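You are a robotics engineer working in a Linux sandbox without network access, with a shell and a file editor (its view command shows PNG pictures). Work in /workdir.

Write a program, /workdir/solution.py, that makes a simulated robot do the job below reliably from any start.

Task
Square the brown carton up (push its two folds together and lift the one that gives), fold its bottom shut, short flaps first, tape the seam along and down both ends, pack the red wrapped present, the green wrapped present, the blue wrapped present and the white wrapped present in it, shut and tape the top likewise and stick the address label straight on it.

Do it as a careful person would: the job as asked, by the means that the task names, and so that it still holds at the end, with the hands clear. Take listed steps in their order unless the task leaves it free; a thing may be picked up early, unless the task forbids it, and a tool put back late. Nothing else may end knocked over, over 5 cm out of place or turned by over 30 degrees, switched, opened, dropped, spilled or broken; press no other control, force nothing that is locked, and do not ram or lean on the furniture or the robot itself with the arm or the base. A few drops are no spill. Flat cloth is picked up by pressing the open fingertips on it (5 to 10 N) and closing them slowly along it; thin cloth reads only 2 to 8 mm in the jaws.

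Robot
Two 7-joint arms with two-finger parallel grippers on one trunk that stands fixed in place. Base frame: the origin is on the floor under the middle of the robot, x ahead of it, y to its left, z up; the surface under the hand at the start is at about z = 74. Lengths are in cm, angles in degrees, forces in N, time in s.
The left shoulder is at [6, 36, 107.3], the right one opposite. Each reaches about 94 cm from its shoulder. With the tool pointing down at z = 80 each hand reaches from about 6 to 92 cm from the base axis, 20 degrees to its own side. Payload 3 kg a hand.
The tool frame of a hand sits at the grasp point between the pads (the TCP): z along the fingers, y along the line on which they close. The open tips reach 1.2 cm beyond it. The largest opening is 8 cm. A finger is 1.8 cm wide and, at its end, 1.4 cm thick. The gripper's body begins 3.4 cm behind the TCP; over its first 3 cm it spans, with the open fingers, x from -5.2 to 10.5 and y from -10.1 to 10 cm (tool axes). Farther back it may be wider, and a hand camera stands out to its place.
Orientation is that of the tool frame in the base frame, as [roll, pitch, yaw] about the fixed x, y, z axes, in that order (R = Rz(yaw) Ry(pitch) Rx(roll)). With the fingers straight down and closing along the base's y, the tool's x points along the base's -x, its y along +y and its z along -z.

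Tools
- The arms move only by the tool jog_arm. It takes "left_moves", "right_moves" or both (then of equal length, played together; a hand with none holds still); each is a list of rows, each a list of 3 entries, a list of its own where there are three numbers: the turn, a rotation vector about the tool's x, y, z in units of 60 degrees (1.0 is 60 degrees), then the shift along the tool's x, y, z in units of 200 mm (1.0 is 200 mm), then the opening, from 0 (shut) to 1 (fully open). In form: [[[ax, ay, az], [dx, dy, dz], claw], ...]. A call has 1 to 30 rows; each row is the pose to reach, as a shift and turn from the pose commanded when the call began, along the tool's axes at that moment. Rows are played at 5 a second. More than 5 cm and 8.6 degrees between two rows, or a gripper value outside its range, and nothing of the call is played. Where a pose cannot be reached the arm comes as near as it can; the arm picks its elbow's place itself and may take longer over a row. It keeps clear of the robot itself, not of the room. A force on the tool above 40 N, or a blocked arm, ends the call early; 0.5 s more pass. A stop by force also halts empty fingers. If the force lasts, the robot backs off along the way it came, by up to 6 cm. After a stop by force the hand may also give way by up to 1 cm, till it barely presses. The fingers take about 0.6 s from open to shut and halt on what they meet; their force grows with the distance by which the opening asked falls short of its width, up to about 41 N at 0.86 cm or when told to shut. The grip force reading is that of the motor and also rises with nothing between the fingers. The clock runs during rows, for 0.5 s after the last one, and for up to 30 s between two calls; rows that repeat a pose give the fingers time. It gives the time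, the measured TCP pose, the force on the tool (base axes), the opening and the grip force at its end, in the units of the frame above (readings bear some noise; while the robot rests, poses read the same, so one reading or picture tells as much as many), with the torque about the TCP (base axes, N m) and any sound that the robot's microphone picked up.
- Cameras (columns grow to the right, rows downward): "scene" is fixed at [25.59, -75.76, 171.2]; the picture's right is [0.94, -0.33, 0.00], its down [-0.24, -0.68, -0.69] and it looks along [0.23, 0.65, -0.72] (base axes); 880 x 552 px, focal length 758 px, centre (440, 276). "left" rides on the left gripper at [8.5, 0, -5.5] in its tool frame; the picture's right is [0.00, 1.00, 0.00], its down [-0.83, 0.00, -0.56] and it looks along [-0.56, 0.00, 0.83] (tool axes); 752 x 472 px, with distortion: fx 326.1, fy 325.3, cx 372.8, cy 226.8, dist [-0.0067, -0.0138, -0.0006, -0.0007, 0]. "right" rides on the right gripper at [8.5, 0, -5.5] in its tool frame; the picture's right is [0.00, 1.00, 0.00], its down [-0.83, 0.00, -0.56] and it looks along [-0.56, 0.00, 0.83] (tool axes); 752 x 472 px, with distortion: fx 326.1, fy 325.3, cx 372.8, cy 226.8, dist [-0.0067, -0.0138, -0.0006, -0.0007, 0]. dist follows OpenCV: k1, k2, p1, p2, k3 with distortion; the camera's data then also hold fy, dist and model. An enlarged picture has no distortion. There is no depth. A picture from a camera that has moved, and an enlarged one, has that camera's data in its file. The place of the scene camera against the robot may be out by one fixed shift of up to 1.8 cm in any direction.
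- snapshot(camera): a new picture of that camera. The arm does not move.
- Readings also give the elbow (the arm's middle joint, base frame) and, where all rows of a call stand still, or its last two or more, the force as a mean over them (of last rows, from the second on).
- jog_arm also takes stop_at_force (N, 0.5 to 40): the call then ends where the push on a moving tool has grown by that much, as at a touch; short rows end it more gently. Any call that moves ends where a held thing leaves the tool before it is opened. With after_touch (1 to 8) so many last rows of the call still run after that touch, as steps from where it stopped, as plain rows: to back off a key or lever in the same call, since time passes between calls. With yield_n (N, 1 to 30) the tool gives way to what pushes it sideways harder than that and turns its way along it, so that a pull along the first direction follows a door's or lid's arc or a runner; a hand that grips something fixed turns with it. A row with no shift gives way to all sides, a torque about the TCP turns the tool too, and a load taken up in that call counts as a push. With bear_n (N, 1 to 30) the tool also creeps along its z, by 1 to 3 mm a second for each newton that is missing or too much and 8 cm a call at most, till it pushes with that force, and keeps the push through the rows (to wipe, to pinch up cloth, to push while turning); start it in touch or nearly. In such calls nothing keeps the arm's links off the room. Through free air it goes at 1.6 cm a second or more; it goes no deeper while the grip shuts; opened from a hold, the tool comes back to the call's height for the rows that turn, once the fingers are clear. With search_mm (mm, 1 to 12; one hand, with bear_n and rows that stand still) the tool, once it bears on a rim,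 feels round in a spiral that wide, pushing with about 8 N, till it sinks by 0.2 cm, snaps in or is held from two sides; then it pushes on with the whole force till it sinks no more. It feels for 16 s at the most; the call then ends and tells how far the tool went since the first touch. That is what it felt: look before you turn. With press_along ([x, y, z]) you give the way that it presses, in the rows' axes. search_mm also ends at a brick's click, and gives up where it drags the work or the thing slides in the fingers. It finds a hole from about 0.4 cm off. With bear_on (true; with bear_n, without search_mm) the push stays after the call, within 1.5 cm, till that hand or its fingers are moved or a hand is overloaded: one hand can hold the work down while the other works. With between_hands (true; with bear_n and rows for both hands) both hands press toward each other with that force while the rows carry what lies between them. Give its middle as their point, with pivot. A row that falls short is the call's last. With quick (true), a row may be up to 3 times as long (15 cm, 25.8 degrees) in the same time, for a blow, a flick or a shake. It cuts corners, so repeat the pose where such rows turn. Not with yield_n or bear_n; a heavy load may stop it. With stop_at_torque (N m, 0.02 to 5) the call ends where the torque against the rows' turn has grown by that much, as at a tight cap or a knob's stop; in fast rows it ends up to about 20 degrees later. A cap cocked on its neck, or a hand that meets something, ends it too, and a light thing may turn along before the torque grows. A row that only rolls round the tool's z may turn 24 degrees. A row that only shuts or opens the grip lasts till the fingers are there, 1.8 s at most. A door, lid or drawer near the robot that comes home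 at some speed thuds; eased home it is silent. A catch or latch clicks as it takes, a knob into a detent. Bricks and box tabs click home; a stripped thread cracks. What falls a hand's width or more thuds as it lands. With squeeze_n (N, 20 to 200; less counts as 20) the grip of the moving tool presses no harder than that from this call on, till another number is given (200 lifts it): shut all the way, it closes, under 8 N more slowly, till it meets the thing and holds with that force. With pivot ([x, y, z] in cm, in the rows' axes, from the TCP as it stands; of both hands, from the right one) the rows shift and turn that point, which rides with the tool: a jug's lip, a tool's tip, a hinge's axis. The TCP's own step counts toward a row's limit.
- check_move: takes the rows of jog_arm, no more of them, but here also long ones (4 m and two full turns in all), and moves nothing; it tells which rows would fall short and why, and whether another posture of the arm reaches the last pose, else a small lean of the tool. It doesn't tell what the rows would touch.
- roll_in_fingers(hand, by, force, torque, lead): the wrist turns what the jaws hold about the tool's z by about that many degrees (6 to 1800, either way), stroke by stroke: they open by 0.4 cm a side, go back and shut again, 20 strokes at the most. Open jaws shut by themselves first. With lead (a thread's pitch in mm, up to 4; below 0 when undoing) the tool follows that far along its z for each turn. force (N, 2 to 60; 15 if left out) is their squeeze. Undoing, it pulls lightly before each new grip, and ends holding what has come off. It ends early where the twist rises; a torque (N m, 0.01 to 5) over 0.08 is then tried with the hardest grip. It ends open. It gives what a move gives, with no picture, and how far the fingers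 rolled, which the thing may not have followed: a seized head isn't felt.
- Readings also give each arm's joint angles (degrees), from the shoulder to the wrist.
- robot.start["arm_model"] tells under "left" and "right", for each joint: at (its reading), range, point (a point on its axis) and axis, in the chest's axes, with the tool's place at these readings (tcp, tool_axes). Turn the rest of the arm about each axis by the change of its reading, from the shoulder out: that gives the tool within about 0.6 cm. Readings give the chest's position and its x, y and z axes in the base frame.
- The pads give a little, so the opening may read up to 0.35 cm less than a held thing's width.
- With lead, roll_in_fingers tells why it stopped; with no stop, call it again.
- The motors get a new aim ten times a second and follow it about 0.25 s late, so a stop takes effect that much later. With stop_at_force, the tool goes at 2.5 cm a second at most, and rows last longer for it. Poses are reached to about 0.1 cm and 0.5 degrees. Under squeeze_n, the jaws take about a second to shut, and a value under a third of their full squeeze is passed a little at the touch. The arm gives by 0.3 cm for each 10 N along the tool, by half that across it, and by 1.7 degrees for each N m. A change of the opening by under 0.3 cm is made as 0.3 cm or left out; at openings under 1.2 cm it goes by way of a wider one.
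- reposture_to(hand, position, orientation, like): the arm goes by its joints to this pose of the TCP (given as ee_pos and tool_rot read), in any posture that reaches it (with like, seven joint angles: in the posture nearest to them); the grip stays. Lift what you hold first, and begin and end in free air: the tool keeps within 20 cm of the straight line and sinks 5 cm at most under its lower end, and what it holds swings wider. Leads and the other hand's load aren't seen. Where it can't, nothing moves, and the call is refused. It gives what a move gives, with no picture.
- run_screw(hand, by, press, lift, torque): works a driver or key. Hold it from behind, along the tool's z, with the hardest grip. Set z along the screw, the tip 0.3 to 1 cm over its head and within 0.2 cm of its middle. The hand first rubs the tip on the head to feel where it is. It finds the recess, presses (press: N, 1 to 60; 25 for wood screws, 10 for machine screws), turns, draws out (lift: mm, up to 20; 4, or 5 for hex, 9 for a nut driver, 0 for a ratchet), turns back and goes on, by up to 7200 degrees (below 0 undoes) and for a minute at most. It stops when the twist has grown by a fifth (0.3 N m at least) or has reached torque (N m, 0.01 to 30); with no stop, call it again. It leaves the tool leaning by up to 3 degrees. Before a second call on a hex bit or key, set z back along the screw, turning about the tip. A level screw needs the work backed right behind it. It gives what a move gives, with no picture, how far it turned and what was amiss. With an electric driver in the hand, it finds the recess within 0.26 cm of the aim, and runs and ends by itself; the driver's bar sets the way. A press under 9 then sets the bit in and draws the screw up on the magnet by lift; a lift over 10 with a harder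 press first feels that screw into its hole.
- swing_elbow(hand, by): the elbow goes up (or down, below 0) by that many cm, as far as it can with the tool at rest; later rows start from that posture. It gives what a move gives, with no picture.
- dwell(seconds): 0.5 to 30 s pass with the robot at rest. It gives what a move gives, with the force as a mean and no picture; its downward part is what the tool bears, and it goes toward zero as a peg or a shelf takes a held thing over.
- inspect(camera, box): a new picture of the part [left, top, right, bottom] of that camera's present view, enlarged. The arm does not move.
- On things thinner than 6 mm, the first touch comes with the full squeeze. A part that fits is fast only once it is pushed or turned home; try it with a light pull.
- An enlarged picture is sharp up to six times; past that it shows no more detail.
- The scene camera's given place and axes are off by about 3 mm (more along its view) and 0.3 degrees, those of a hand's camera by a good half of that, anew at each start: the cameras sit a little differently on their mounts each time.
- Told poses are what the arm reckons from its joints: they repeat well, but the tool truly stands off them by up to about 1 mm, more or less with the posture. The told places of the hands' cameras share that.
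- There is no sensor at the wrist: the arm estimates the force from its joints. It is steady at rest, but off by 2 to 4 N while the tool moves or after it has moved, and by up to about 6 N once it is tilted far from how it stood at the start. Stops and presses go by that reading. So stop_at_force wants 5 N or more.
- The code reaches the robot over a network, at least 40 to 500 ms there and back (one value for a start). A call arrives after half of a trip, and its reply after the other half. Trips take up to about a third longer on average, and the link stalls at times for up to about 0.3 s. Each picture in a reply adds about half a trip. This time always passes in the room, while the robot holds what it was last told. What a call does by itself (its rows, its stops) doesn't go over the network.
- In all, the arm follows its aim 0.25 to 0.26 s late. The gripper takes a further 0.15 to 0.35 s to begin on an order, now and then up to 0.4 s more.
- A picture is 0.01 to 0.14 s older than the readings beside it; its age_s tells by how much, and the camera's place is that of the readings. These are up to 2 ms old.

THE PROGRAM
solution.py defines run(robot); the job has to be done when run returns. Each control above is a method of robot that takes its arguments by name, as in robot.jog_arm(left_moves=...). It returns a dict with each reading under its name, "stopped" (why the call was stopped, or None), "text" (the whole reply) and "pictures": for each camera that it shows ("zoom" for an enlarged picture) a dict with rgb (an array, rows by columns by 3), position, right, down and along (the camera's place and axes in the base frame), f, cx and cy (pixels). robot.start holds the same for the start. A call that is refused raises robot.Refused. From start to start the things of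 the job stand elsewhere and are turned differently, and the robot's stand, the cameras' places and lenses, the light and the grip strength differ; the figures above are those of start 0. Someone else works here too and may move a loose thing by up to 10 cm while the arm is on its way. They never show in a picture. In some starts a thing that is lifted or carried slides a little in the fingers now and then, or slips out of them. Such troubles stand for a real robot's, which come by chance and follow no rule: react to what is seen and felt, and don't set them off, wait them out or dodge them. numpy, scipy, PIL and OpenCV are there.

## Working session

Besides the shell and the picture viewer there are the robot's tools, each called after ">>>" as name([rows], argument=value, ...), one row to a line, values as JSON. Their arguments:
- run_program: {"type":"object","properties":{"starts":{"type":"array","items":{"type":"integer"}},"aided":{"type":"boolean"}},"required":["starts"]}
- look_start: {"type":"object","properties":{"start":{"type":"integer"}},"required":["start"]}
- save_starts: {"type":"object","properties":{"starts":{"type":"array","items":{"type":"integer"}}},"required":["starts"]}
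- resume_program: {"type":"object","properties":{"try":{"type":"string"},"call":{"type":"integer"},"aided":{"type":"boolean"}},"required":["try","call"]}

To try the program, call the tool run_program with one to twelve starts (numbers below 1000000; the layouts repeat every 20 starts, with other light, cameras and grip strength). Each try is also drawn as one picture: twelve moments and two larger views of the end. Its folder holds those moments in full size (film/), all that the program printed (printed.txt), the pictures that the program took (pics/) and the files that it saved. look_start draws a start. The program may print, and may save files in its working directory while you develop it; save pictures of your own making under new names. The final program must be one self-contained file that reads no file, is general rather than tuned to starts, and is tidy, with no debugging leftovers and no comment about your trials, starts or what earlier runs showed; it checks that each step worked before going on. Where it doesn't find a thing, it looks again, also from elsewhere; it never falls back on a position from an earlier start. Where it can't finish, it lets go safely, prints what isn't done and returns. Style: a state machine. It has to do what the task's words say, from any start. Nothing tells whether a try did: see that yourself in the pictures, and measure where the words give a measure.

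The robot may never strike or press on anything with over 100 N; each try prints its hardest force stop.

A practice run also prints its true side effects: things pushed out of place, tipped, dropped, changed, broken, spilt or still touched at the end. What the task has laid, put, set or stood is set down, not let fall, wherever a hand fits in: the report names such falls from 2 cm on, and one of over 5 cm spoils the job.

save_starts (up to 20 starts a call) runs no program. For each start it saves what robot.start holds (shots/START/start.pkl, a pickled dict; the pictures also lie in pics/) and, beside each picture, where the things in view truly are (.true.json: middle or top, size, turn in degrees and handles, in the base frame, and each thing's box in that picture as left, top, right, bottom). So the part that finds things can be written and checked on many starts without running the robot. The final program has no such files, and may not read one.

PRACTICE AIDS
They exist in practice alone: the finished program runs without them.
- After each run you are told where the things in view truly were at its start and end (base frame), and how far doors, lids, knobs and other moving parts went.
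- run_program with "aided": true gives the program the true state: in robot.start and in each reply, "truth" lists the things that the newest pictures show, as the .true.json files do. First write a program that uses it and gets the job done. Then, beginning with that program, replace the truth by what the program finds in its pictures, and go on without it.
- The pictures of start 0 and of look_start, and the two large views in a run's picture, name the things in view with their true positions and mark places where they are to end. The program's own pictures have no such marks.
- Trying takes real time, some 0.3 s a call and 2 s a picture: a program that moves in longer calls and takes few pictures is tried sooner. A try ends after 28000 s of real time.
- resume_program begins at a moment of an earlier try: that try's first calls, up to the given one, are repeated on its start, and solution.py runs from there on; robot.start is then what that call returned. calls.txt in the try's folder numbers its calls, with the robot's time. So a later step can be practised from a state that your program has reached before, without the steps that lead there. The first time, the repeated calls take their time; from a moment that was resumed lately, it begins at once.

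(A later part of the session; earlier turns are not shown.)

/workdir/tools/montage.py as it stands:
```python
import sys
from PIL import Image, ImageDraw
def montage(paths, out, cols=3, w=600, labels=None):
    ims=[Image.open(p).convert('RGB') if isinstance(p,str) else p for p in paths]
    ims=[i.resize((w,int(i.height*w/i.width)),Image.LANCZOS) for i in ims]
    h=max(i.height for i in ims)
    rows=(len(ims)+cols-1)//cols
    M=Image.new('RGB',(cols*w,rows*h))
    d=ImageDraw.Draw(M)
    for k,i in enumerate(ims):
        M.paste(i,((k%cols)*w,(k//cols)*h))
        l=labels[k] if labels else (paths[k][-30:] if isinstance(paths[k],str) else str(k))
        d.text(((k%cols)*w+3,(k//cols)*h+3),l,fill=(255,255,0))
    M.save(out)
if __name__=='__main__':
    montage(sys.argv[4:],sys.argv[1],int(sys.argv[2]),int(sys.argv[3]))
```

```bash
cd /workdir; python3 tools/montage.py view/m.png 3 620 runs/081_start311/pics/222_left.png runs/081_start311/pics/223_right.png runs/081_start311/pics/227_right.png runs/081_start311/pics/241_right.png runs/081_start311/pics/255_right.png runs/081_start311/film/08_389s.png; sed -n 100,190p src/p3*.py
```

```text
    def slots(frame):
        points = frame @ box(np.arange(-4.2, -2.7, 0.1), np.r_[-11:-6:0.5, 6:11:0.5], (1.2,))
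        depths = [np.ptp(sample(view.light, view.project(points)).reshape(15, -1), axis=0) for view in views]
        return np.median(depths, axis=1).sum()
    return max((flat, flat @ level(0, 0, 180, 0)), key=slots)


def gun_solids(frame):
    return [frame @ part for part in (GUN_HANDLE, GUN_ROLL, GUN_NOSE)]


def find_gun(views):
    """Frame of the tape gun on the table, x from its handle to its roller."""
    pattern = [(-0.5, drum(3.6, 0.87, 5.4, (0,))), (1, GUN_HUB), (1, GUN_HANDLE)]
    place, score = spot(plan_view(views, red_plastic, GUN_Z + 2), pattern, range(0, 360, 6))
    place, match = fit(views, red_plastic, lambda p: [level(*p, GUN_Z) @ part for part in (GUN_HUB, GUN_HANDLE)],
                       place, (1, 1, 4))
    return level(*place, GUN_Z) if score > 0.4 and match > 0.6 else None


def find_red(views):
    """Where most red plastic shows."""
    plan = cv2.blur(np.maximum(plan_view(views, red_plastic, TABLE + 4), 0), (8 * MAP_RES,) * 2)
    _, share, _, (j, i) = cv2.minMaxLoc(plan)
    return vec(MAP_X[i], MAP_Y[j], TABLE) if share > 0.15 else None


def red_ray(view):
    """Direction to the middle of what is red in the picture, None if there is too little for the gun."""
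    rows, columns = np.nonzero(cv2.erode(np.uint8((red_plastic(view) > 0.5) & view.seen), np.ones((3, 3))))
    if len(rows) < 150:
        return None
    return unit(np.append((vec(np.median(columns), np.median(rows)) - view.centre) / view.focal, 1) @ view.axes)


def fit_gun(views, pose_of, starts, steps):
    """The best of the poses pose_of(start, params), and the share of the red in the pictures that it explains."""
    maps = []
    for view in views:
        red, warm = red_plastic(view), cardboard(view)
        layers = np.dstack([0 * red, np.maximum(red, np.minimum(warm, -0.3)), 0.3 * np.minimum(warm, -red)])
        maps.append(cv2.resize(layers * view.seen[..., None], None, fx=0.5, fy=0.5, interpolation=cv2.INTER_AREA))

    def score(pose):
        total = 0
        for view, layers in zip(views, maps):
            eye, painted = pose.inv() @ view.position, np.zeros(layers.shape[:2], np.uint8)
            parts = [(GUN_ROLL, 2), (GUN_HUB * (1, 1, np.sign(eye[2])), 1)]
            parts.insert(2 if eye[0] < -2 else 0, (GUN_HANDLE, 1))
            parts.insert(0 if eye[2] > 0 else 3, (GUN_PLATE, 0))
            for solid, layer in parts:
                view.paint(painted, pose @ solid, layer)
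            total += sum(layers[..., layer][painted == layer].sum() for layer in (1, 2))
        return total
    zero = np.zeros(len(steps))
    tries = [(*climb(lambda p: score(pose_of(start, p)), zero, steps, 3), start)
             for start in sorted(starts, key=lambda start: score(pose_of(start, zero)))[-8:]]
    params, _, start = max(tries, key=lambda result: result[1])
    params, best = climb(lambda p: score(pose_of(start, p)), params, np.divide(steps, 2))
    return pose_of(start, params), best / sum(np.maximum(layers[..., 1], 0).sum() + 1 for layers in maps)


def find_fallen_gun(views, guess=None):
    """The pose of a gun that may lie on either side or lean on something."""
    rays = [(view.position, ray) for view in views if (ray := red_ray(view)) is not None]
    if len(rays) < 2:
        return None
    across = [np.eye(3) - np.outer(ray, ray) for _, ray in rays]
    middle = np.linalg.solve(sum(across), sum(a @ eye for a, (eye, _) in zip(across, rays)))
    starts = [guess] if guess else [
        tool(middle, rot(Z, yaw) @ rot(Y, pitch) @ rot(X, roll), offset=vec(x, -1, 0)) for x in (-8, -2)
        for yaw, pitch, roll in box(range(0, 360, 20), (-30, 0, 30, 60), range(0, 360, 45))]

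    def pose_of(start, p):
        return start @ tool(p[:3] - 4 * X, Rotation.from_rotvec(np.radians(p[3:])).as_matrix(), offset=-4 * X)
    gun, match = fit_gun(views, pose_of, starts, (2, 2, 2, 20, 10, 10))
    return gun if match > 0.6 else None


def find_label(views):
    """Frame of the label on its feeder, x from its free end, which faces the robot, into the feeder."""
    plan = plan_view(views, lambda view: ramp(shade(view), -0.6, 0.3), LABEL_Z)
    place, score = spot(plan, [(-1, FEEDER), (1, LABEL)], range(0, 360, 6))
    place[2], stuck = wrap(place[2], 180), rectangle(-2, 5.7, -3.8, 3.8)

    def paper(view):
        inside = view.cover([level(*place, LABEL_Z) @ stuck]) & view.seen
        return ramp(view.light, np.percentile(view.light[inside], 70) - 0.6, 0.3) if inside.any() else 0 * view.light
    place, match = fit(views, paper, lambda p: [level(*p, LABEL_Z) @ stuck], place, (0.5, 0.5, 4), rough=False)
    return level(*place, LABEL_Z) if score > 0.55 and match > 0.4 else None
```

View /workdir/view/m.png

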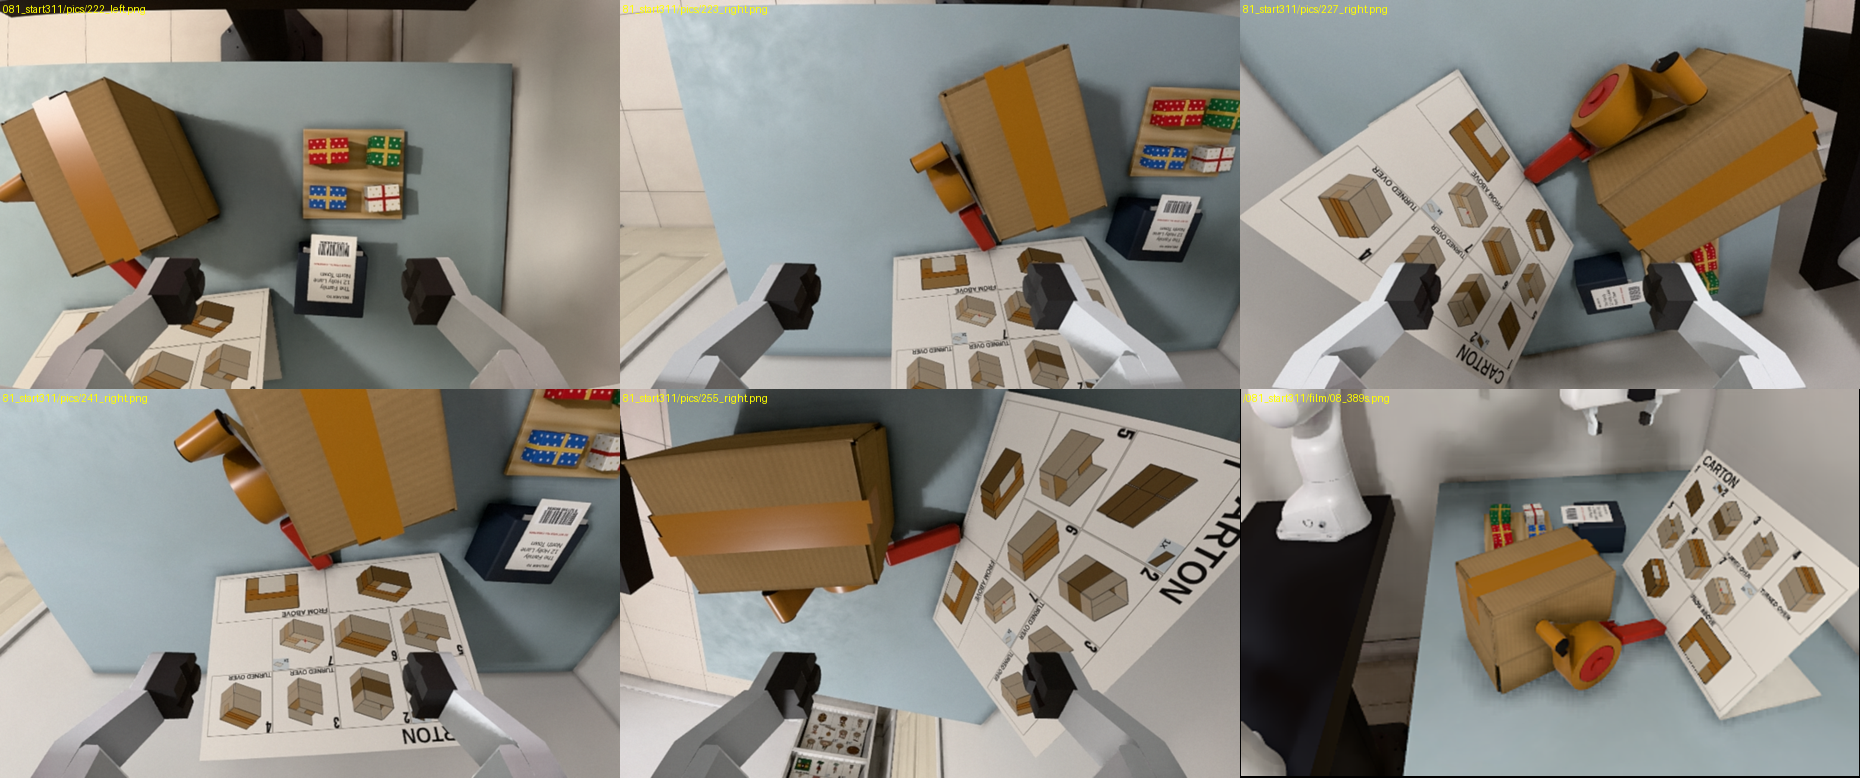

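```bash
cd /workdir; cat dev/probe.py; cat dev/stub.py; for d in runs/081_start*; do echo "== $d"; cat $d/printed.txt | head -12; done
```

```text
"""Instrumentation around dev/main.py: log.txt (calls), brief.txt (states, estimates vs truth), look_N.pkl, state_N.pkl."""
import sys, glob, pickle, shutil, time, traceback, os, numpy as np
import main as M
from gap import armgap
from main import *
class S: state=''; n=0; t=0; truth={}; now={}; elbow=0; looks=[]; minm=(99,'')
LOG=open('log.txt','a'); BR=open('brief.txt','a')
def log(*a): print(*a,file=LOG,flush=True)
def brief(*a): print(*a,file=BR,flush=True); log('==',*a)
r1=lambda v,d=1: str(np.round(np.asarray(v,float),d).tolist()).replace(' ','')
ri=lambda v: str(np.round(np.asarray(v,float)).astype(int).tolist()).replace(' ','')
RANGE=np.array([[-164,164],[-99,99],[-164,164],[6,174],[-164,164],[-33,179],[-209,119]])
def key(t): return t['name']+(str(t['size'][0]) if t['name']=='wrapped present' else '')
call0=Arms.call
def call(self,name,**k):
    S.n+=1; f=sys._getframe(1); where=[]
    while f:
        if isinstance(f.f_locals.get('self'),Job) and f.f_code.co_name not in('run','f'): where.append('%s:%d'%(f.f_code.co_name,f.f_lineno))
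        f=f.f_back
    try: r=call0(self,name,**k)
    except Trouble as e: brief(f'#{S.n} REFUSED',where[:2],str(e)[:200]); raise
    S.t=r.get('t',S.t)
    if r.get('truth'): S.now={key(t):t for t in r['truth']}; S.truth.update(S.now)
    if name in('snapshot','inspect'): log(f'#{S.n} {name} {k.get("camera")}',' '.join(where[:2])); return r
    hands=[h for h in HANDS if h+'_moves' in k or k.get('hand')==h]
    extra=[str(r['stopped'])[:130]] if r.get('stopped') else []
    extra+=[k_+':'+str(v)[:120] for k_,v in r.items() if 'out of reach' in k_ or k_=='heard' and v]
    o=[f'#{S.n} t{S.t:.0f}',name[:3] if name!='jog_arm' else '',' '.join(where[:2])]
    for h in hands:
        if S.state=='tape' and h==RIGHT: o.append('roller'+r1(S.job.carton.frame.inv()@self.pose[h]@GUN_GRIP.inv()@GUN_ROLLER-LID*Z,2)+'FK'+ri(self.force[h]@S.job.carton.frame.R)+('B' if 'bear_n' in k else '')+'M'+r1(np.array(r['right_moment'])@S.job.carton.frame.R,2))
        o.append(f'| {h[0]}{r1(self.pose[h].p)} F{ri(self.force[h])} o{self.pose[h].opening} g{r[h+"_grasp_force"]:.0f} q{ri(self.joints[h])}')
        m=np.minimum(self.joints[h]-RANGE[:,0],RANGE[:,1]-self.joints[h])
        if m.min()<S.minm[0]: S.minm=(round(m.min()),f'{h[0]}J{m.argmin()+1}#{S.n}')
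    g=armgap(self.joints[LEFT],self.joints[RIGHT])
    if g[0]<2.5: extra.append('armgap %.1f %s'%g)
    if name=='swing_elbow': brief(f'#{S.n} swing',where[:1],'y%.0f'%r['left_elbow'][1],ri(self.joints[LEFT]),str(r.get('stopped'))[:60])
    S.elbow=max(S.elbow,r['left_elbow'][1]); log(*o,*extra)
    odd=[e for e in extra if 'as much as was asked' not in e and not set(e[6:].replace(',',' ').split())<={'rip','snap'}]
    big=[h[0]+ri(self.force[h]) for h in HANDS if np.linalg.norm(self.force[h])>19]
    if odd or big: brief(f'#{S.n}',where[:2],*odd,*big)
    return r
Arms.call=call
from gap import gap as handgap
rows0=Arms.rows
def rows(self,paths,step,turn):
    R=rows0(self,paths,step,turn); worst=(3,'')
    for row in R[::2]+R[-1:]:
        p={**self.aim,**row}
        if p[LEFT].gap(p[RIGHT])[0]<32: worst=min(worst,handgap(p[LEFT],p[RIGHT],worst[0]))
    if worst[0]<2.2 and 'fold_short' not in S.state: brief(f'#{S.n+1} gap',*worst)
    return R
Arms.rows=rows
look0=Arms.look
def look(self,hand,hidden=()):
    v=look0(self,hand,hidden); v.n=S.n
    pickle.dump(dict(hand=hand,pose=self.pose,hidden=list(hidden),colour=self.table_colour[hand],truth=S.now,position=v.position),open(f'look_{S.n}.pkl','wb'))
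    return v
Arms.look=look
def true_carton(T,like):
    try:
        f=vec(*T['brown carton']['centre']); yaw=T['brown carton']['yaw']; th=T['brown carton left wall']['now']
        b=vec(*T['brown carton back wall']['centre']); c=(f+b)/2
    except KeyError: return None
    return c,wrap(yaw-like,180)+like,th
def flaps(T,z):
    e='bottom' if z>88 else 'top'
    return ri([T.get(f'brown carton {w} {e} flap',{}).get('now',999) for w in('front','back','left','right')])
fit0=M.fit_carton
def fitc(views,guess):
    c,m=fit0(views,guess); c.match=m; S.last=c; return c,m
M.fit_carton=fitc
best0=M.best_carton
def best(views,guesses,*a):
    S.last=None; S.area=-1e9; got=best0(views,guesses,*a); c=S.last; m=c.match; p=c.params(); T=S.truth; tc=true_carton(T,p[2])
    o=[f' #{S.n} carton',r1(p[:3]),'z%.0f'%c.frame.p[2],'sh%.0f'%p[3],'L'+ri(p[4:6]),'S'+ri(p[6:]),'m%.2f'%m]
    if tc: o+=['| err',r1(c.frame.R.T@(c.frame.p-tc[0]-4.7*Z)),'%.1f'%(p[2]-tc[1]),'th%.0f'%tc[2],flaps(T,c.frame.p[2])]
    brief(*o); pickle.dump(dict(looks=[v.n for v in views],guesses=guesses,got=c,truth=dict(T)),open(f'fit_{S.n}.pkl','wb')); return got
M.best_carton=best
def spy(name,truth):
    f0=getattr(M,name)
    def f(*a,**k):
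        r=r0=f0(*a,**k)
        if isinstance(r,Present):
            if not np.allclose(r.size,PRESENTS[a[1]]): brief('  tumbled',a[1],r.size)
            r=r.frame
        try: e=truth(r,*a)
        except Exception as x: e=''
        if e is not None: brief(f' #{S.n}',name,a[1] if name=='find_present' else '','NONE' if r is None else (r1([*r.p[:2],r.yaw]) if isinstance(r,Pose) else r1(r)),e)
        return r0
    setattr(M,name,f)
def off(r,k,turn=0,per=360,d=(0,0,0),quiet=True):
    t=S.truth[k]; c=level(*t['centre'][:2],t['yaw'])@vec(*d)
    if r is None: return 'true'+r1(t['centre'])+str(t['yaw'])+' tilt'+str(t.get('tilt'))
    e=[r.p[0]-c[0],r.p[1]-c[1],wrap(r.yaw-t['yaw']-turn,per)]
    return None if quiet and max(map(abs,e[:2]))<0.5 and abs(e[2])<2.5 else 'err'+r1(e)+' z%.1f'%t['centre'][2]
spy('find_flat_carton',lambda r,*a: off(r,'brown carton',d=(7.5,0,0),quiet=False))
spy('find_lying_carton',lambda r,*a: r1(S.truth['brown carton']['centre'])+str(S.truth['brown carton']['yaw'])+' th%.0f'%S.truth['brown carton left wall']['now'])
spy('find_gun',lambda r,*a: off(r,'red tape gun'))
spy('find_label',lambda r,*a: off(r,'address label',90))
spy('find_label_on_lid',lambda r,*a: off(r,'address label',90,180,quiet=False)+' tilt%d'%S.truth['address label']['tilt'])
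spy('find_present',lambda r,v,n,*a: off(r,'wrapped present%.1f'%PRESENTS[n][0],0,90 if n=='green' else 180))
fallen0=M.find_fallen_gun
def fallen(views,guess=None):
    t0=time.time(); g=fallen0(views,guess); t=S.truth.get('red tape gun')
    brief(f' #{S.n} fallen','NONE' if g is None else r1(g.p)+' x'+r1(g.R[:,0],2)+' z'+r1(g.R[:,2],2),'true',t and (t['centre'],t['yaw'],t.get('tilt')),[v.n for v in views],'%.0fs'%(time.time()-t0)); return g
M.find_fallen_gun=fallen
def stowed(job):
    K=job.carton.frame.at_height(TABLE); o=[]
    for n,s in PRESENTS.items():
        t=S.truth.get('wrapped present%.1f'%s[0])
        if t and (f'pack the {n} present' in job.done or n==job.unpacked()[0]): o.append(n[0]+r1(K.inv()@vec(*t['centre']))+'t%d'%t['tilt'])
    return ' '.join(o)
STATES='survey slide_carton square stand_up fold_short_flaps fold_long_flaps hold_flaps_shut take_gun fetch_gun tape check_taped turn_over open_long_flaps pack take_out raise_long_flaps take_label lay_label press_label regrip_label park look_again'.split()
SOURCE=None
class Stop(BaseException): pass
def run(robot,stop=None,states=STATES,first=None):
    shutil.copy(M.__file__,'main_used.py'); job=S.job=Job(robot); state='survey'; t0=time.time()
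    S.t=robot.start['t']
    if S.t>0.5:
        for f in sorted(glob.glob('/workdir/runs/*/state_*_*.pkl'),key=os.path.getmtime,reverse=True):
            if abs(float(f[:-4].split('_')[-1])-S.t)<1.5 and (not SOURCE or SOURCE in f):
                d=pickle.load(open(f,'rb'))
                if all(d['arms']['pose'][h].gap(job.arms.pose[h])[0]<0.3 for h in HANDS): break
        else: raise SystemExit('no saved state')
        job.__dict__.update(d['job']); job.arms.__dict__.update(d['arms']); S.n=d['n']; S.truth=d['truth']; state=first or d['state']; job.arms.wall=job.scene.left_end or np.inf
    def wrap_state(name):
        f0=getattr(Job,name)
        def f(self):
            pickle.dump(dict(job={k:v for k,v in self.__dict__.items() if k!='arms'},arms={k:v for k,v in self.arms.__dict__.items() if k!='robot'},n=S.n,truth=S.truth,state=name),open('state_%d_%.1f.pkl'%(S.n,S.t),'wb'))
            brief(f'>{name} #{S.n} t{S.t:.0f}',stowed(self) if name in('raise_long_flaps','take_label','take_out') or name=='pack' and self.lifted else '')
            S.state=name
            if stop and stop(name,self): raise Stop
            try: return f0(self)
            except Trouble as e: brief(f'TROUBLE #{S.n}',name,str(e)[:150]); raise
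        f.__name__=name; setattr(Job,name,f)
    for name in states: wrap_state(name)
    try: job.run(getattr(job,state))
    except Stop: pass
    except Exception: brief(traceback.format_exc()[-900:]); raise
    finally: brief(f'END #{S.n} t{S.t:.0f} real{time.time()-t0:.0f} elbow{S.elbow:.0f}/{job.scene.left_end or 0:.0f} margin{S.minm} done{len(job.done)}')

# ---- deliberate drops, to practise the recoveries
def sabotage(robot,presents=0,gun=None,plan=None):
    rng=np.random.default_rng(int(abs(np.sum(robot.start['pictures']['left']['rgb'][::7,::7].astype(int))))+int(time.time()))
    names=list(rng.permutation(list(PRESENTS))[:presents])
    D={n:('across',rng.uniform(5,22)) if rng.random()<0.6 else ('down',rng.uniform(10,24)) for n in names}
    if gun: D['gun']=(gun,rng.choice(['out','back']),rng.uniform(0.05,0.95))
    if plan: D=dict(plan)
    brief('sabotage',D); call1=Arms.call
    def call(self,name,**k):
        job=S.job; hit=None
        if name=='jog_arm':
            f=sys._getframe(1); stack=[]
            while f: stack.append(f.f_code.co_name); f=f.f_back
            def poses(h): return [self.aim[h]@Pose(20*np.array(s),Rotation.from_rotvec(np.radians(60*np.array(t))).as_matrix()) for t,s,c in k[h+'_moves']]
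            n=job.unpacked()[0] if job.unpacked() else None
            if S.state=='pack' and n in D and 'left_moves' in k and self.aim[LEFT].opening==0 and self.pose[LEFT].opening>2.5:
                kind,v=D[n]
                for i,p in enumerate(poses(LEFT)):
                    r=np.hypot(*(p.p-job.carton.frame.p)[:2])
                    if p.p[2]>TABLE+8 and (r<v if kind=='across' else r<4 and p.p[2]<TABLE+v): hit=(LEFT,i,n,p); break
            if 'gun' in D and 'carry_gun' in stack and job.end==D['gun'][0] and ('put_gun_back' in stack)==(D['gun'][1]=='back'):
                i=int(D['gun'][2]*len(k['right_moves'])); hit=(RIGHT,i,'gun',poses(RIGHT)[i])
        if not hit: return call1(self,name,**k)
        h,i,n,p=hit; del D[n]; rows=k[h+'_moves']; w=min((self.pose[h].opening+1.0)/8,1); j=max(i-3,0)
        rows=rows[:j]+[[r[0],r[1],w] for r in rows[j:i+2]]; rows+=[rows[-1]]*3
        r=dict(call1(self,name,**{h+'_moves':rows[:30]})); call1(self,name,**{h+'_moves':[[[0,0,0],[0,0,0],0.0]]})
        brief('DROP',n,'at K',r1(job.carton.frame.at_height(TABLE).inv()@p.p),'o',self.pose[h].opening)
        r['stopped']='stopped in row %d (%s hand): the held thing left the tool'%(i,h); return r
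    Arms.call=call
import sys; sys.path.insert(0,'/workdir/dev')
import probe
def run(robot):
    probe.run(robot,stop=lambda name,job: name=='look_again' and sum(job.setbacks.values())>16)
== runs/081_start300
hold_flaps_shut: the long flaps are not shut
take_gun: stopped in row 8 (right hand): the held thing left the tool
All done.
== runs/081_start301
All done.
== runs/081_start302
All done.
== runs/081_start303
All done.
== runs/081_start304
All done.
== runs/081_start305
pack: stopped in row 1 (left hand): the held thing left the tool
park: stopped in row 2 (left hand): the arm was blocked
take_label: left hand out of reach, approached as far as the arm can
take_label: left hand out of reach, approached as far as the arm can
take_label: left hand out of reach, approached as far as the arm can
take_label: left hand out of reach, approached as far as the arm can
All done.
== runs/081_start306
All done.
== runs/081_start307
hold_flaps_shut: the long flaps are not shut
hold_flaps_shut: the long flaps are not shut
All done.
== runs/081_start308
All done.
== runs/081_start309
tape: stopped in row 13 (right hand): the held thing left the tool
All done.
== runs/081_start310
All done.
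== runs/081_start311
stand_up: the flat carton was not found
tape: stopped in row 5 (right hand): the held thing left the tool
fetch_gun: the tape gun is out of reach
fetch_gun: the tape gun is out of reach
fetch_gun: the tape gun is out of reach
fetch_gun: the tape gun is out of reach
fetch_gun: the tape gun is out of reach
fetch_gun: the tape gun is out of reach
fetch_gun: the tape gun is out of reach
fetch_gun: the tape gun is out of reach
turn_over: stopped in row 14 (right hand): the force on the tool passed its limit at 45 N (the readings are from after the stop)
Traceback (most recent call last):
```

```bash
cd /workdir; cat dev/refit.py; cat dev/mock.py | head -120; cat runs/081_start311/pics/227_right.json
```

```text
"""Reload a logged carton fit: load(run, n) -> views, guesses, got, truth"""
import sys,glob,json,pickle; sys.path.insert(0,'/workdir/dev')
from main import *
from PIL import Image
def view(run,n):
    k=pickle.load(open(f'{run}/look_{n}.pkl','rb')); hand=k['hand']; other=LEFT if hand==RIGHT else RIGHT
    for j in sorted(glob.glob(f'{run}/pics/*_{hand}.json')):
        if j.endswith('true.json'): continue
        c=json.load(open(j))
        if np.allclose(c['position'],k['position'],atol=0.006) and (int(j.split('/')[-1].split('_')[0])>=0): yield_=(j,c); 
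        else: continue
        c['rgb']=np.array(Image.open(j[:-5]+'.png').convert('RGB'))
        v=View(c,hand_at(k['pose'][hand])[:3]+hand_at(k['pose'][other])+k['hidden']); v.balance(k['colour']); v.file=j[:-5]+'.png'
        return v
def load(run,n):
    d=pickle.load(open(f'{run}/fit_{n}.pkl','rb'))
    return [view(run,m) for m in d['looks']],d['guesses'],d['got'],d['truth']
"""Dry run of the job with a robot that does what it is told and finders that tell what is expected."""
import sys, pickle, glob, numpy as np, main as M
from main import *
class Robot:
    class Refused(Exception): pass
    def __init__(s):
        s.pose={LEFT:Pose([46.7,27.7,108],down(0),8),RIGHT:Pose([40.9,-3.8,107],down(0),8)}; s.n=0; s.t=0; s.start=s.reply(); s.log=[]
    def reply(s):
        r={'stopped':None,'heard':'rip, rip','left_elbow':[0,33,130]}
        for h in HANDS:
            r.update({h+'_ee_pos':s.pose[h].p,h+'_tool_rot':Rotation.from_matrix(s.pose[h].R).as_euler('xyz',degrees=True),h+'_opening':max(s.pose[h].opening,0.35),h+'_force':[0,0,0],h+'_moment':[0,0,0],h+'_grasp_force':30,h+'_joint angles':[0,0,10,0,0,0,0]})
        return r
    def jog_arm(s,**k):
        s.n+=1; p0=dict(s.pose)
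        for h in HANDS:
            for row in k.get(h+'_moves',[]):
                T=p0[h]@Pose(np.array(row[1])*20,Rotation.from_rotvec(np.radians(np.array(row[0])*60)).as_matrix(),row[2]*8)
                g=s.pose[h].gap(T); assert g[0]<=5 and g[1]<=8.6,g
                s.pose[h]=T; s.log.append((h,T,s.state))
        s.t+=0.7+0.2*max(len(k.get(h+'_moves',[])) for h in HANDS)
        return s.reply()
    def dwell(s,seconds): s.t+=seconds; return s.reply()
    def reposture_to(s,**k): return s.reply()
    def swing_elbow(s,**k): return s.reply()
def setup(path):
    d=pickle.load(open(path,'rb')); r=Robot(); job=Job(r); job.__dict__.update(d['job'])
    sc=job.scene; sc.presents={n:p if isinstance(p,Present) or p is None else Present(p,vec(*PRESENTS[n])) for n,p in sc.presents.items()}
    job.arms.wall=sc.left_end; sc.gun_home=sc.gun; true=dict(sc.presents); gun=sc.gun; label=sc.label
    Arms.look=lambda self,hand,hidden=(): None
    M.expect=lambda c,m: c or print('   (expect)',m)
    M.best_carton=lambda v,g: g[0]
    M.taped_share=lambda *a: 1
    M.find_gun=lambda v: gun; M.find_label=lambda v: label; M.find_label_on_lid=lambda v,g: g
    M.find_present=lambda v,n,*a: true[n]
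    M.follow_flat_carton=lambda v,f: f; M.find_flat_carton=lambda v: job.scene.place_for_squaring(job.flat)
    M.find_lying_carton=lambda v,f: (*(f@vec(-7.5,0,0))[:2],f.yaw,70)
    return r,job
if __name__=='__main__':
    r,job=setup(sorted(glob.glob('/workdir/runs/059_start101/state_*.pkl'),key=lambda f:int(f.split('_')[-2]))[1])
    state=job.slide_carton
    for _ in range(40):
        r.state=state.__name__; print(r.state,r.n,round(r.t)); state=state()
        if not state: break
    print(job.done,r.n,r.t)
{"position": [63.24, -36.0, 117.45], "right": [-0.9385, 0.3452, -0.0041], "down": [0.2828, 0.7755, 0.5643], "along": [0.1981, 0.5285, -0.8255], "f": 326.1, "cx": 372.8, "cy": 226.8, "fy": 325.3, "dist": [-0.0067, -0.0138, -0.0006, -0.0007, 0], "model": "radial", "age_s": 0.116}
```

```bash
cd /workdir; tail -42 runs/081_start305/calls.txt | tr '\n' ';'; echo; ls runs/081_start305/pics | grep png | tail -8;  ls runs/081_start305/film; ls runs/081_start300/pics | grep png | tr '\n' ' '; echo;  ls runs/081_start307/pics | grep png | tr '\n' ' '
```

```text
444 838.6 s jog_arm;445 839.6 s swing_elbow;446 840.6 s jog_arm;447 841.5 s swing_elbow;448 843.4 s jog_arm;449 844.5 s jog_arm;450 845.7 s jog_arm;451 845.8 s snapshot;452 846.1 s snapshot;453 848.8 s jog_arm;454 850.2 s jog_arm;455 851.9 s jog_arm;456 853.2 s jog_arm;457 853.4 s snapshot;458 855.0 s jog_arm;459 855.2 s snapshot;460 857.4 s jog_arm;461 857.6 s snapshot;462 859.7 s jog_arm;463 862.3 s jog_arm;464 864.7 s jog_arm;465 867.1 s jog_arm;466 867.2 s snapshot;467 867.5 s snapshot;468 870.2 s jog_arm;469 872.4 s jog_arm;470 875.6 s jog_arm;471 878.7 s jog_arm;472 881.1 s jog_arm;473 881.3 s snapshot;474 881.5 s snapshot;475 884.1 s jog_arm;476 885.5 s jog_arm;477 887.8 s jog_arm;478 891.4 s jog_arm;479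 893.8 s jog_arm;480 894.0 s snapshot;481 894.2 s snapshot;482 897.6 s jog_arm;483 899.8 s jog_arm;484 902.8 s jog_arm;485 905.9 s jog_arm;
513_left.png
515_left.png
521_left.png
522_right.png
528_left.png
529_right.png
535_left.png
536_right.png
00_0s.png
01_37s.png
02_71s.png
03_109s.png
04_155s.png
05_218s.png
06_278s.png
07_382s.png
08_531s.png
09_658s.png
10_778s.png
11_906s.png
000_left.png 000_right.png 000_scene.png 002_left.png 003_right.png 007_left.png 008_right.png 019_left.png 020_right.png 024_left.png 025_right.png 035_left.png 036_right.png 040_left.png 041_right.png 050_left.png 051_right.png 055_left.png 056_right.png 074_left.png 075_right.png 091_left.png 092_right.png 104_left.png 105_right.png 116_left.png 117_right.png 139_left.png 140_right.png 147_right.png 153_left.png 154_right.png 159_right.png 162_right.png 174_left.png 175_right.png 178_right.png 182_right.png 185_right.png 189_left.png 190_right.png 197_right.png 199_right.png 244_left.png 245_right.png 263_left.png 264_right.png 270_left.png 271_right.png 277_left.png 280_left.png 286_right.png 294_left.png 295_right.png 300_left.png 303_left.png 310_right.png 315_left.png 316_right.png 321_left.png 324_left.png 331_right.png 336_left.png 337_right.png 342_left.png 346_left.png 352_right.png 358_left.png 359_right.png 367_left.png 368_right.png 377_left.png 378_right.png 389_left.png 390_right.png 400_left.png 401_right.png 420_left.png 421_right.png 427_right.png 429_right.png 471_left.png 472_right.png 476_left.png 477_right.png 491_left.png 504_left.png 
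000_left.png 000_right.png 000_scene.png 002_left.png 003_right.png 008_left.png 009_right.png 022_left.png 023_right.png 028_left.png 029_right.png 041_left.png 042_right.png 047_left.png 048_right.png 065_left.png 066_right.png 083_left.png 084_right.png 095_left.png 096_right.png 109_left.png 110_right.png 122_left.png 123_right.png 145_left.png 146_right.png 153_right.png 159_left.png 160_right.png 165_right.png 171_left.png 172_right.png 178_right.png 180_right.png 227_left.png 228_right.png 247_left.png 248_right.png 257_left.png 258_right.png 264_left.png 267_left.png 274_right.png 282_left.png 283_right.png 288_left.png 291_left.png 298_right.png 303_left.png 304_right.png 310_left.png 313_left.png 320_right.png 325_left.png 326_right.png 332_left.png 335_left.png 341_right.png 346_left.png 347_right.png 356_left.png 357_right.png 368_left.png 369_right.png 381_left.png 382_right.png 393_left.png 394_right.png 414_left.png 415_right.png 422_right.png 424_right.png 465_left.png 466_right.png 470_left.png 471_right.png 485_left.png 498_left.png 
```

View /workdir/runs/081_start305/film.png

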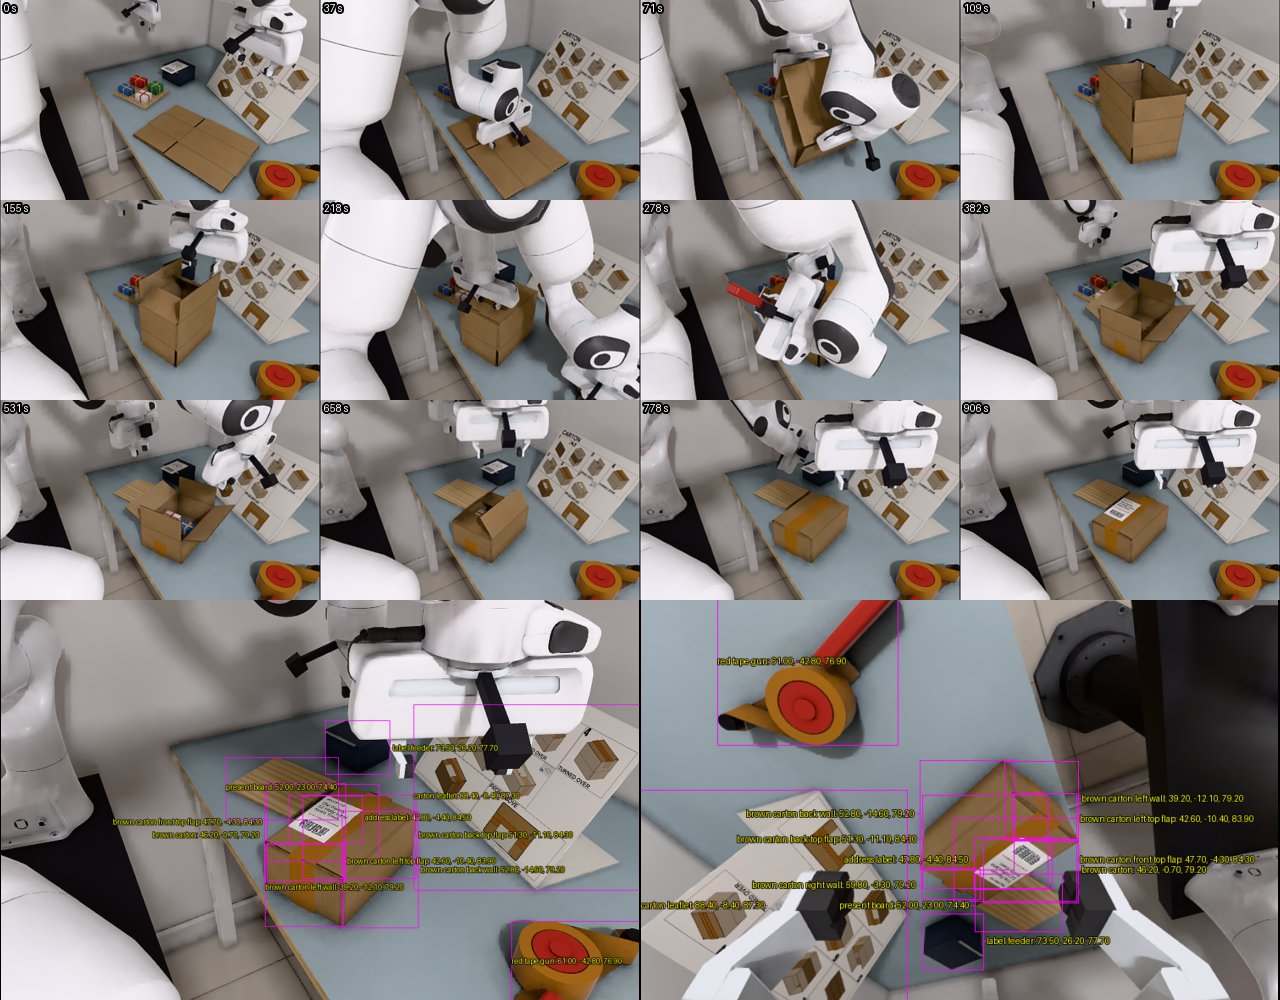

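```bash
cd /workdir; for d in runs/080_start*; do echo "== $d $(tail -1 $d/brief.txt)"; grep -A8 "^== >park" $d/log.txt | cut -c1-170 | head -5;  grep -B2 "^== >park" $d/log.txt | head -1| cut -c1-170; done 2>&1 | head -90; sed -n 425,445p runs/081_start305/calls.txt | tr '\n' ';'
```

```text
== runs/080_start261 END #416 t796 real1965 elbow44/54 margin(3, 'lJ7#338') done10
== >park #413 t790 
#414 t793  park:2038 | l[42.5,15.5,110.2] F[-1,-1,0] o7.97 g0 q[14,-25,14,139,6,65,3] | r[41.2,-15.2,114.6] F[1,-2,0] o7.99 g0 q[36,-27,-4,135,-2,72,11]
#415 t795  park:2038 | l[41.8,28.0,116.1] F[1,0,1] o7.97 g0 q[5,-35,6,139,3,76,10] | r[42.0,-4.0,116.0] F[0,-1,0] o7.99 g0 q[36,-14,5,121,1,73,41]
#416 t796  park:2038 | l[41.8,28.0,116.1] F[1,0,1] o7.97 g0 q[5,-35,6,139,3,76,10] | r[42.0,-4.0,116.0] F[0,-1,0] o7.99 g0 q[36,-14,5,121,1,73,41]
== END #416 t796 real1965 elbow44/54 margin(3, 'lJ7#338') done10
#413 snapshot left see_label:2010 press_label:2022
== runs/080_start266 END #430 t841 real2023 elbow41/54 margin(10, 'rJ4#157') done10
== >park #428 t835 
#429 t839  park:2038 | l[44.4,15.9,111.6] F[0,0,4] o7.99 g0 q[-6,-25,30,134,14,68,-2] | r[43.0,-15.3,115.0] F[0,0,0] o8.0 g0 q[16,-25,11,132,5,73,9]
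#430 t841  park:2038 | l[42.1,28.0,115.9] F[0,2,1] o7.99 g0 q[-12,-37,20,138,12,77,1] | r[42.0,-4.0,116.0] F[-1,0,0] o8.0 g0 q[17,-16,22,121,6,74,37]
== END #430 t841 real2023 elbow41/54 margin(10, 'rJ4#157') done10
#428 snapshot left see_label:2010 press_label:2022
== runs/080_start268 END #459 t921 real2201 elbow38/54 margin(10, 'rJ4#187') done10
== >park #456 t915 
#457 t919  park:2038 | l[43.8,18.9,112.7] F[-3,-1,2] o8.0 g0 q[13,-26,10,136,4,70,6] | r[42.8,-12.4,115.3] F[0,1,-1] o8.0 g0 q[-4,-26,31,129,14,74,8]
#458 t920  park:2038 | l[42.2,28.1,115.9] F[-3,-3,-1] o8.0 g0 q[7,-34,4,138,3,76,10] | r[42.1,-4.0,116.0] F[0,0,-1] o8.0 g0 q[-5,-20,41,121,13,75,31]
#459 t921  park:2038 | l[42.2,28.1,116.0] F[-4,-2,0] o8.0 g0 q[7,-34,4,138,3,76,10] | r[42.0,-4.0,116.0] F[0,1,1] o8.0 g0 q[-5,-20,41,121,13,74,31]
== END #459 t921 real2201 elbow38/54 margin(10, 'rJ4#187') done10
#456 snapshot left see_label:2010 press_label:2022
== runs/080_start269 END #529 t1116 real2562 elbow39/54 margin(14, 'rJ4#481') done10
== >park #527 t1110 
#528 t1114  park:2038 | l[43.6,21.9,113.6] F[-1,-3,0] o7.99 g0 q[8,-29,11,137,6,71,6] | r[42.9,-9.7,115.5] F[-2,-1,-1] o8.0 g0 q[6,-22,26,127,10,73,19]
#529 t1116  park:2038 | l[42.0,28.1,115.8] F[3,-2,0] o7.99 g0 q[4,-35,7,139,4,76,8] | r[42.0,-4.0,116.0] F[0,-2,1] o8.0 g0 q[6,-17,32,121,9,74,34]
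== END #529 t1116 real2562 elbow39/54 margin(14, 'rJ4#481') done10
#527 snapshot left see_label:2010 press_label:2022
== runs/080_start271 END #427 t812 real1976 elbow38/54 margin(9, 'rJ4#136') done10
== >park #424 t806 
#425 t809  park:2038 | l[43.7,18.9,112.5] F[-2,-3,0] o8.0 g0 q[15,-26,8,137,4,69,6] | r[42.6,-12.4,115.2] F[0,-1,2] o8.0 g0 q[22,-22,9,130,3,73,17]
#426 t811  park:2038 | l[42.0,28.0,116.0] F[-1,-2,1] o8.0 g0 q[9,-34,3,138,2,76,10] | r[41.9,-4.1,116.0] F[2,1,0] o8.0 g0 q[23,-15,17,121,4,73,38]
#427 t812  park:2038 | l[42.1,28.0,116.0] F[-1,-2,1] o8.0 g0 q[9,-34,3,138,2,76,10] | r[42.0,-4.1,116.0] F[1,1,0] o8.0 g0 q[23,-15,17,121,4,73,38]
== END #427 t812 real1976 elbow38/54 margin(9, 'rJ4#136') done10
#424 snapshot left see_label:2010 press_label:2022
== runs/080_start272 END #507 t973 real2279 elbow42/54 margin(11, 'rJ4#148') done10
== >park #502 t966 
#503 t969  park:2038 | l[45.5,20.9,111.1] F[-1,2,-1] o7.97 g0 q[29,-24,-7,137,-3,66,0] | r[44.2,-10.1,114.9] F[1,-1,1] o7.79 g0 q[6,-20,26,126,8,72,10]
== #504 swing ['park:2038'] y39 [29,-24,-7,137,-3,66,0] None
#504 t970 swi park:2038 | l[45.5,20.9,111.1] F[0,2,0] o7.97 g0 q[29,-24,-7,137,-3,66,0] left hand out of reach, approached as far as the arm can:row 1
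== #504 ['park:2038'] left hand out of reach, approached as far as the arm can:row 1
#502 snapshot left see_label:2010 press_label:2022
== runs/080_start275 END #380 t849 real2058 elbow39/59 margin(5, 'lJ4#212') done10
== >park #378 t843 
#379 t847  park:2038 | l[42.4,24.9,114.7] F[0,0,-1] o7.98 g0 q[10,-33,5,139,3,73,9] | r[42.1,-6.8,115.6] F[-1,0,2] o7.8 g0 q[4,-20,30,124,10,74,26]
#380 t849  park:2038 | l[42.0,27.9,116.0] F[-1,0,-1] o7.98 g0 q[8,-35,4,139,2,76,11] | r[42.0,-4.1,116.0] F[-1,0,2] o7.8 g0 q[4,-18,33,121,10,74,34]
== END #380 t849 real2058 elbow39/59 margin(5, 'lJ4#212') done10
#378 snapshot left see_label:2010 press_label:2022
== runs/080_start276 END #428 t876 real2088 elbow38/55 margin(6, 'lJ4#273') done10
== >park #426 t871 
#427 t874  park:2038 | l[43.6,18.9,112.4] F[0,-1,0] o7.94 g0 q[9,-27,14,137,7,69,5] | r[42.8,-12.3,115.2] F[0,-1,-1] o8.0 g0 q[8,-24,21,130,9,73,12]
#428 t876  park:2038 | l[41.8,28.0,115.8] F[1,0,2] o7.94 g0 q[3,-35,8,139,5,76,8] | r[42.0,-4.0,116.0] F[-1,-1,-1] o8.0 g0 q[8,-17,30,121,9,74,34]
== END #428 t876 real2088 elbow38/55 margin(6, 'lJ4#273') done10
#426 snapshot left see_label:2010 press_label:2022
== runs/080_start277 END #380 t812 real1965 elbow37/59 margin(2, 'lJ4#169') done10
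== >park #378 t806 
#379 t810  park:2038 | l[43.5,16.0,111.1] F[0,1,0] o7.99 g0 q[-26,-35,46,136,26,72,-14] | r[42.0,-15.0,114.9] F[2,-2,2] o7.99 g0 q[28,-26,2,133,1,72,11]
#380 t812  park:2038 | l[42.1,28.0,116.1] F[1,0,0] o7.99 g0 q[-32,-43,34,137,22,82,-9] | r[42.0,-4.0,116.0] F[1,-2,1] o7.99 g0 q[28,-14,12,121,3,73,39]
== END #380 t812 real1965 elbow37/59 margin(2, 'lJ4#169') done10
#378 snapshot left see_label:2010 press_label:2022
== runs/080_start278 END #432 t933 real2184 elbow48/59 margin(6, 'rJ4#117') done10
== >park #430 t928 
#431 t931  park:2038 | l[43.0,23.6,112.8] F[0,2,1] o8.01 g0 q[-10,-33,24,140,14,72,-9] | r[42.1,-7.7,115.3] F[2,0,1] o7.8 g0 q[18,-19,17,126,6,72,21]
#432 t933  park:2038 | l[41.9,28.0,116.0] F[1,1,0] o8.01 g0 q[-16,-38,22,138,14,78,-1] | r[42.0,-3.9,116.0] F[0,1,1] o7.8 g0 q[18,-15,21,121,6,73,37]
== END #432 t933 real2184 elbow48/59 margin(6, 'rJ4#117') done10
#430 snapshot left see_label:2010 press_label:2022
== runs/080_start279 END #512 t994 real2448 elbow41/54 margin(8, 'rJ4#140') done10
== >park #504 t984 
#505 t987  park:2038 | l[45.9,15.8,107.2] F[0,2,1] o7.98 g0 q[35,-18,-8,137,-3,60,-16] | r[43.4,-14.4,114.0] F[0,0,1] o8.01 g0 q[27,-22,2,132,1,71,-4]
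#506 t988  park:2038 | l[44.6,19.9,110.2] F[0,2,1] o7.98 g0 q[31,-24,-7,139,-4,65,-4] | r[42.9,-10.9,114.6] F[2,1,0] o8.01 g0 q[27,-20,6,129,3,71,10]
== #507 swing ['park:2038'] y40 [31,-24,-7,139,-4,65,-4] None
#507 t989 swi park:2038 | l[44.6,19.9,110.1] F[0,2,1] o7.98 g0 q[31,-24,-7,139,-4,65,-4] left hand out of reach, approached as far as the arm can:row 1
#504 snapshot left see_label:2010 press_label:2022
== runs/080_start297 END #395 t845 real2021 elbow37/58 margin(3, 'lJ4#167') done10
== >park #393 t840 
#394 t843  park:2038 | l[43.3,19.0,112.3] F[1,0,-1] o7.97 g0 q[-16,-33,35,137,19,72,-7] | r[42.4,-12.1,115.1] F[-1,1,1] o8.0 g0 q[9,-24,21,130,8,73,12]
#395 t845  park:2038 | l[41.9,28.0,116.0] F[-1,0,0] o7.97 g0 q[-21,-39,26,138,16,79,-3] | r[42.0,-4.0,116.0] F[0,2,-1] o8.0 g0 q[9,-16,30,121,8,74,35]
== END #395 t845 real2021 elbow37/58 margin(3, 'lJ4#167') done10
#393 snapshot left see_label:2010 press_label:2022
425 807.6 s jog_arm;426 809.6 s jog_arm;427 809.8 s snapshot;428 813.2 s jog_arm;429 815.8 s jog_arm;430 816.9 s jog_arm;431 817.9 s jog_arm;432 820.3 s jog_arm;433 821.4 s jog_arm;434 822.5 s jog_arm;435 825.1 s jog_arm;436 826.3 s jog_arm;437 829.5 s jog_arm;438 830.8 s jog_arm;439 830.9 s snapshot;440 834.2 s jog_arm;441 835.1 s swing_elbow;442 836.2 s jog_arm;443 837.6 s swing_elbow;444 838.6 s jog_arm;445 839.6 s swing_elbow;
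```

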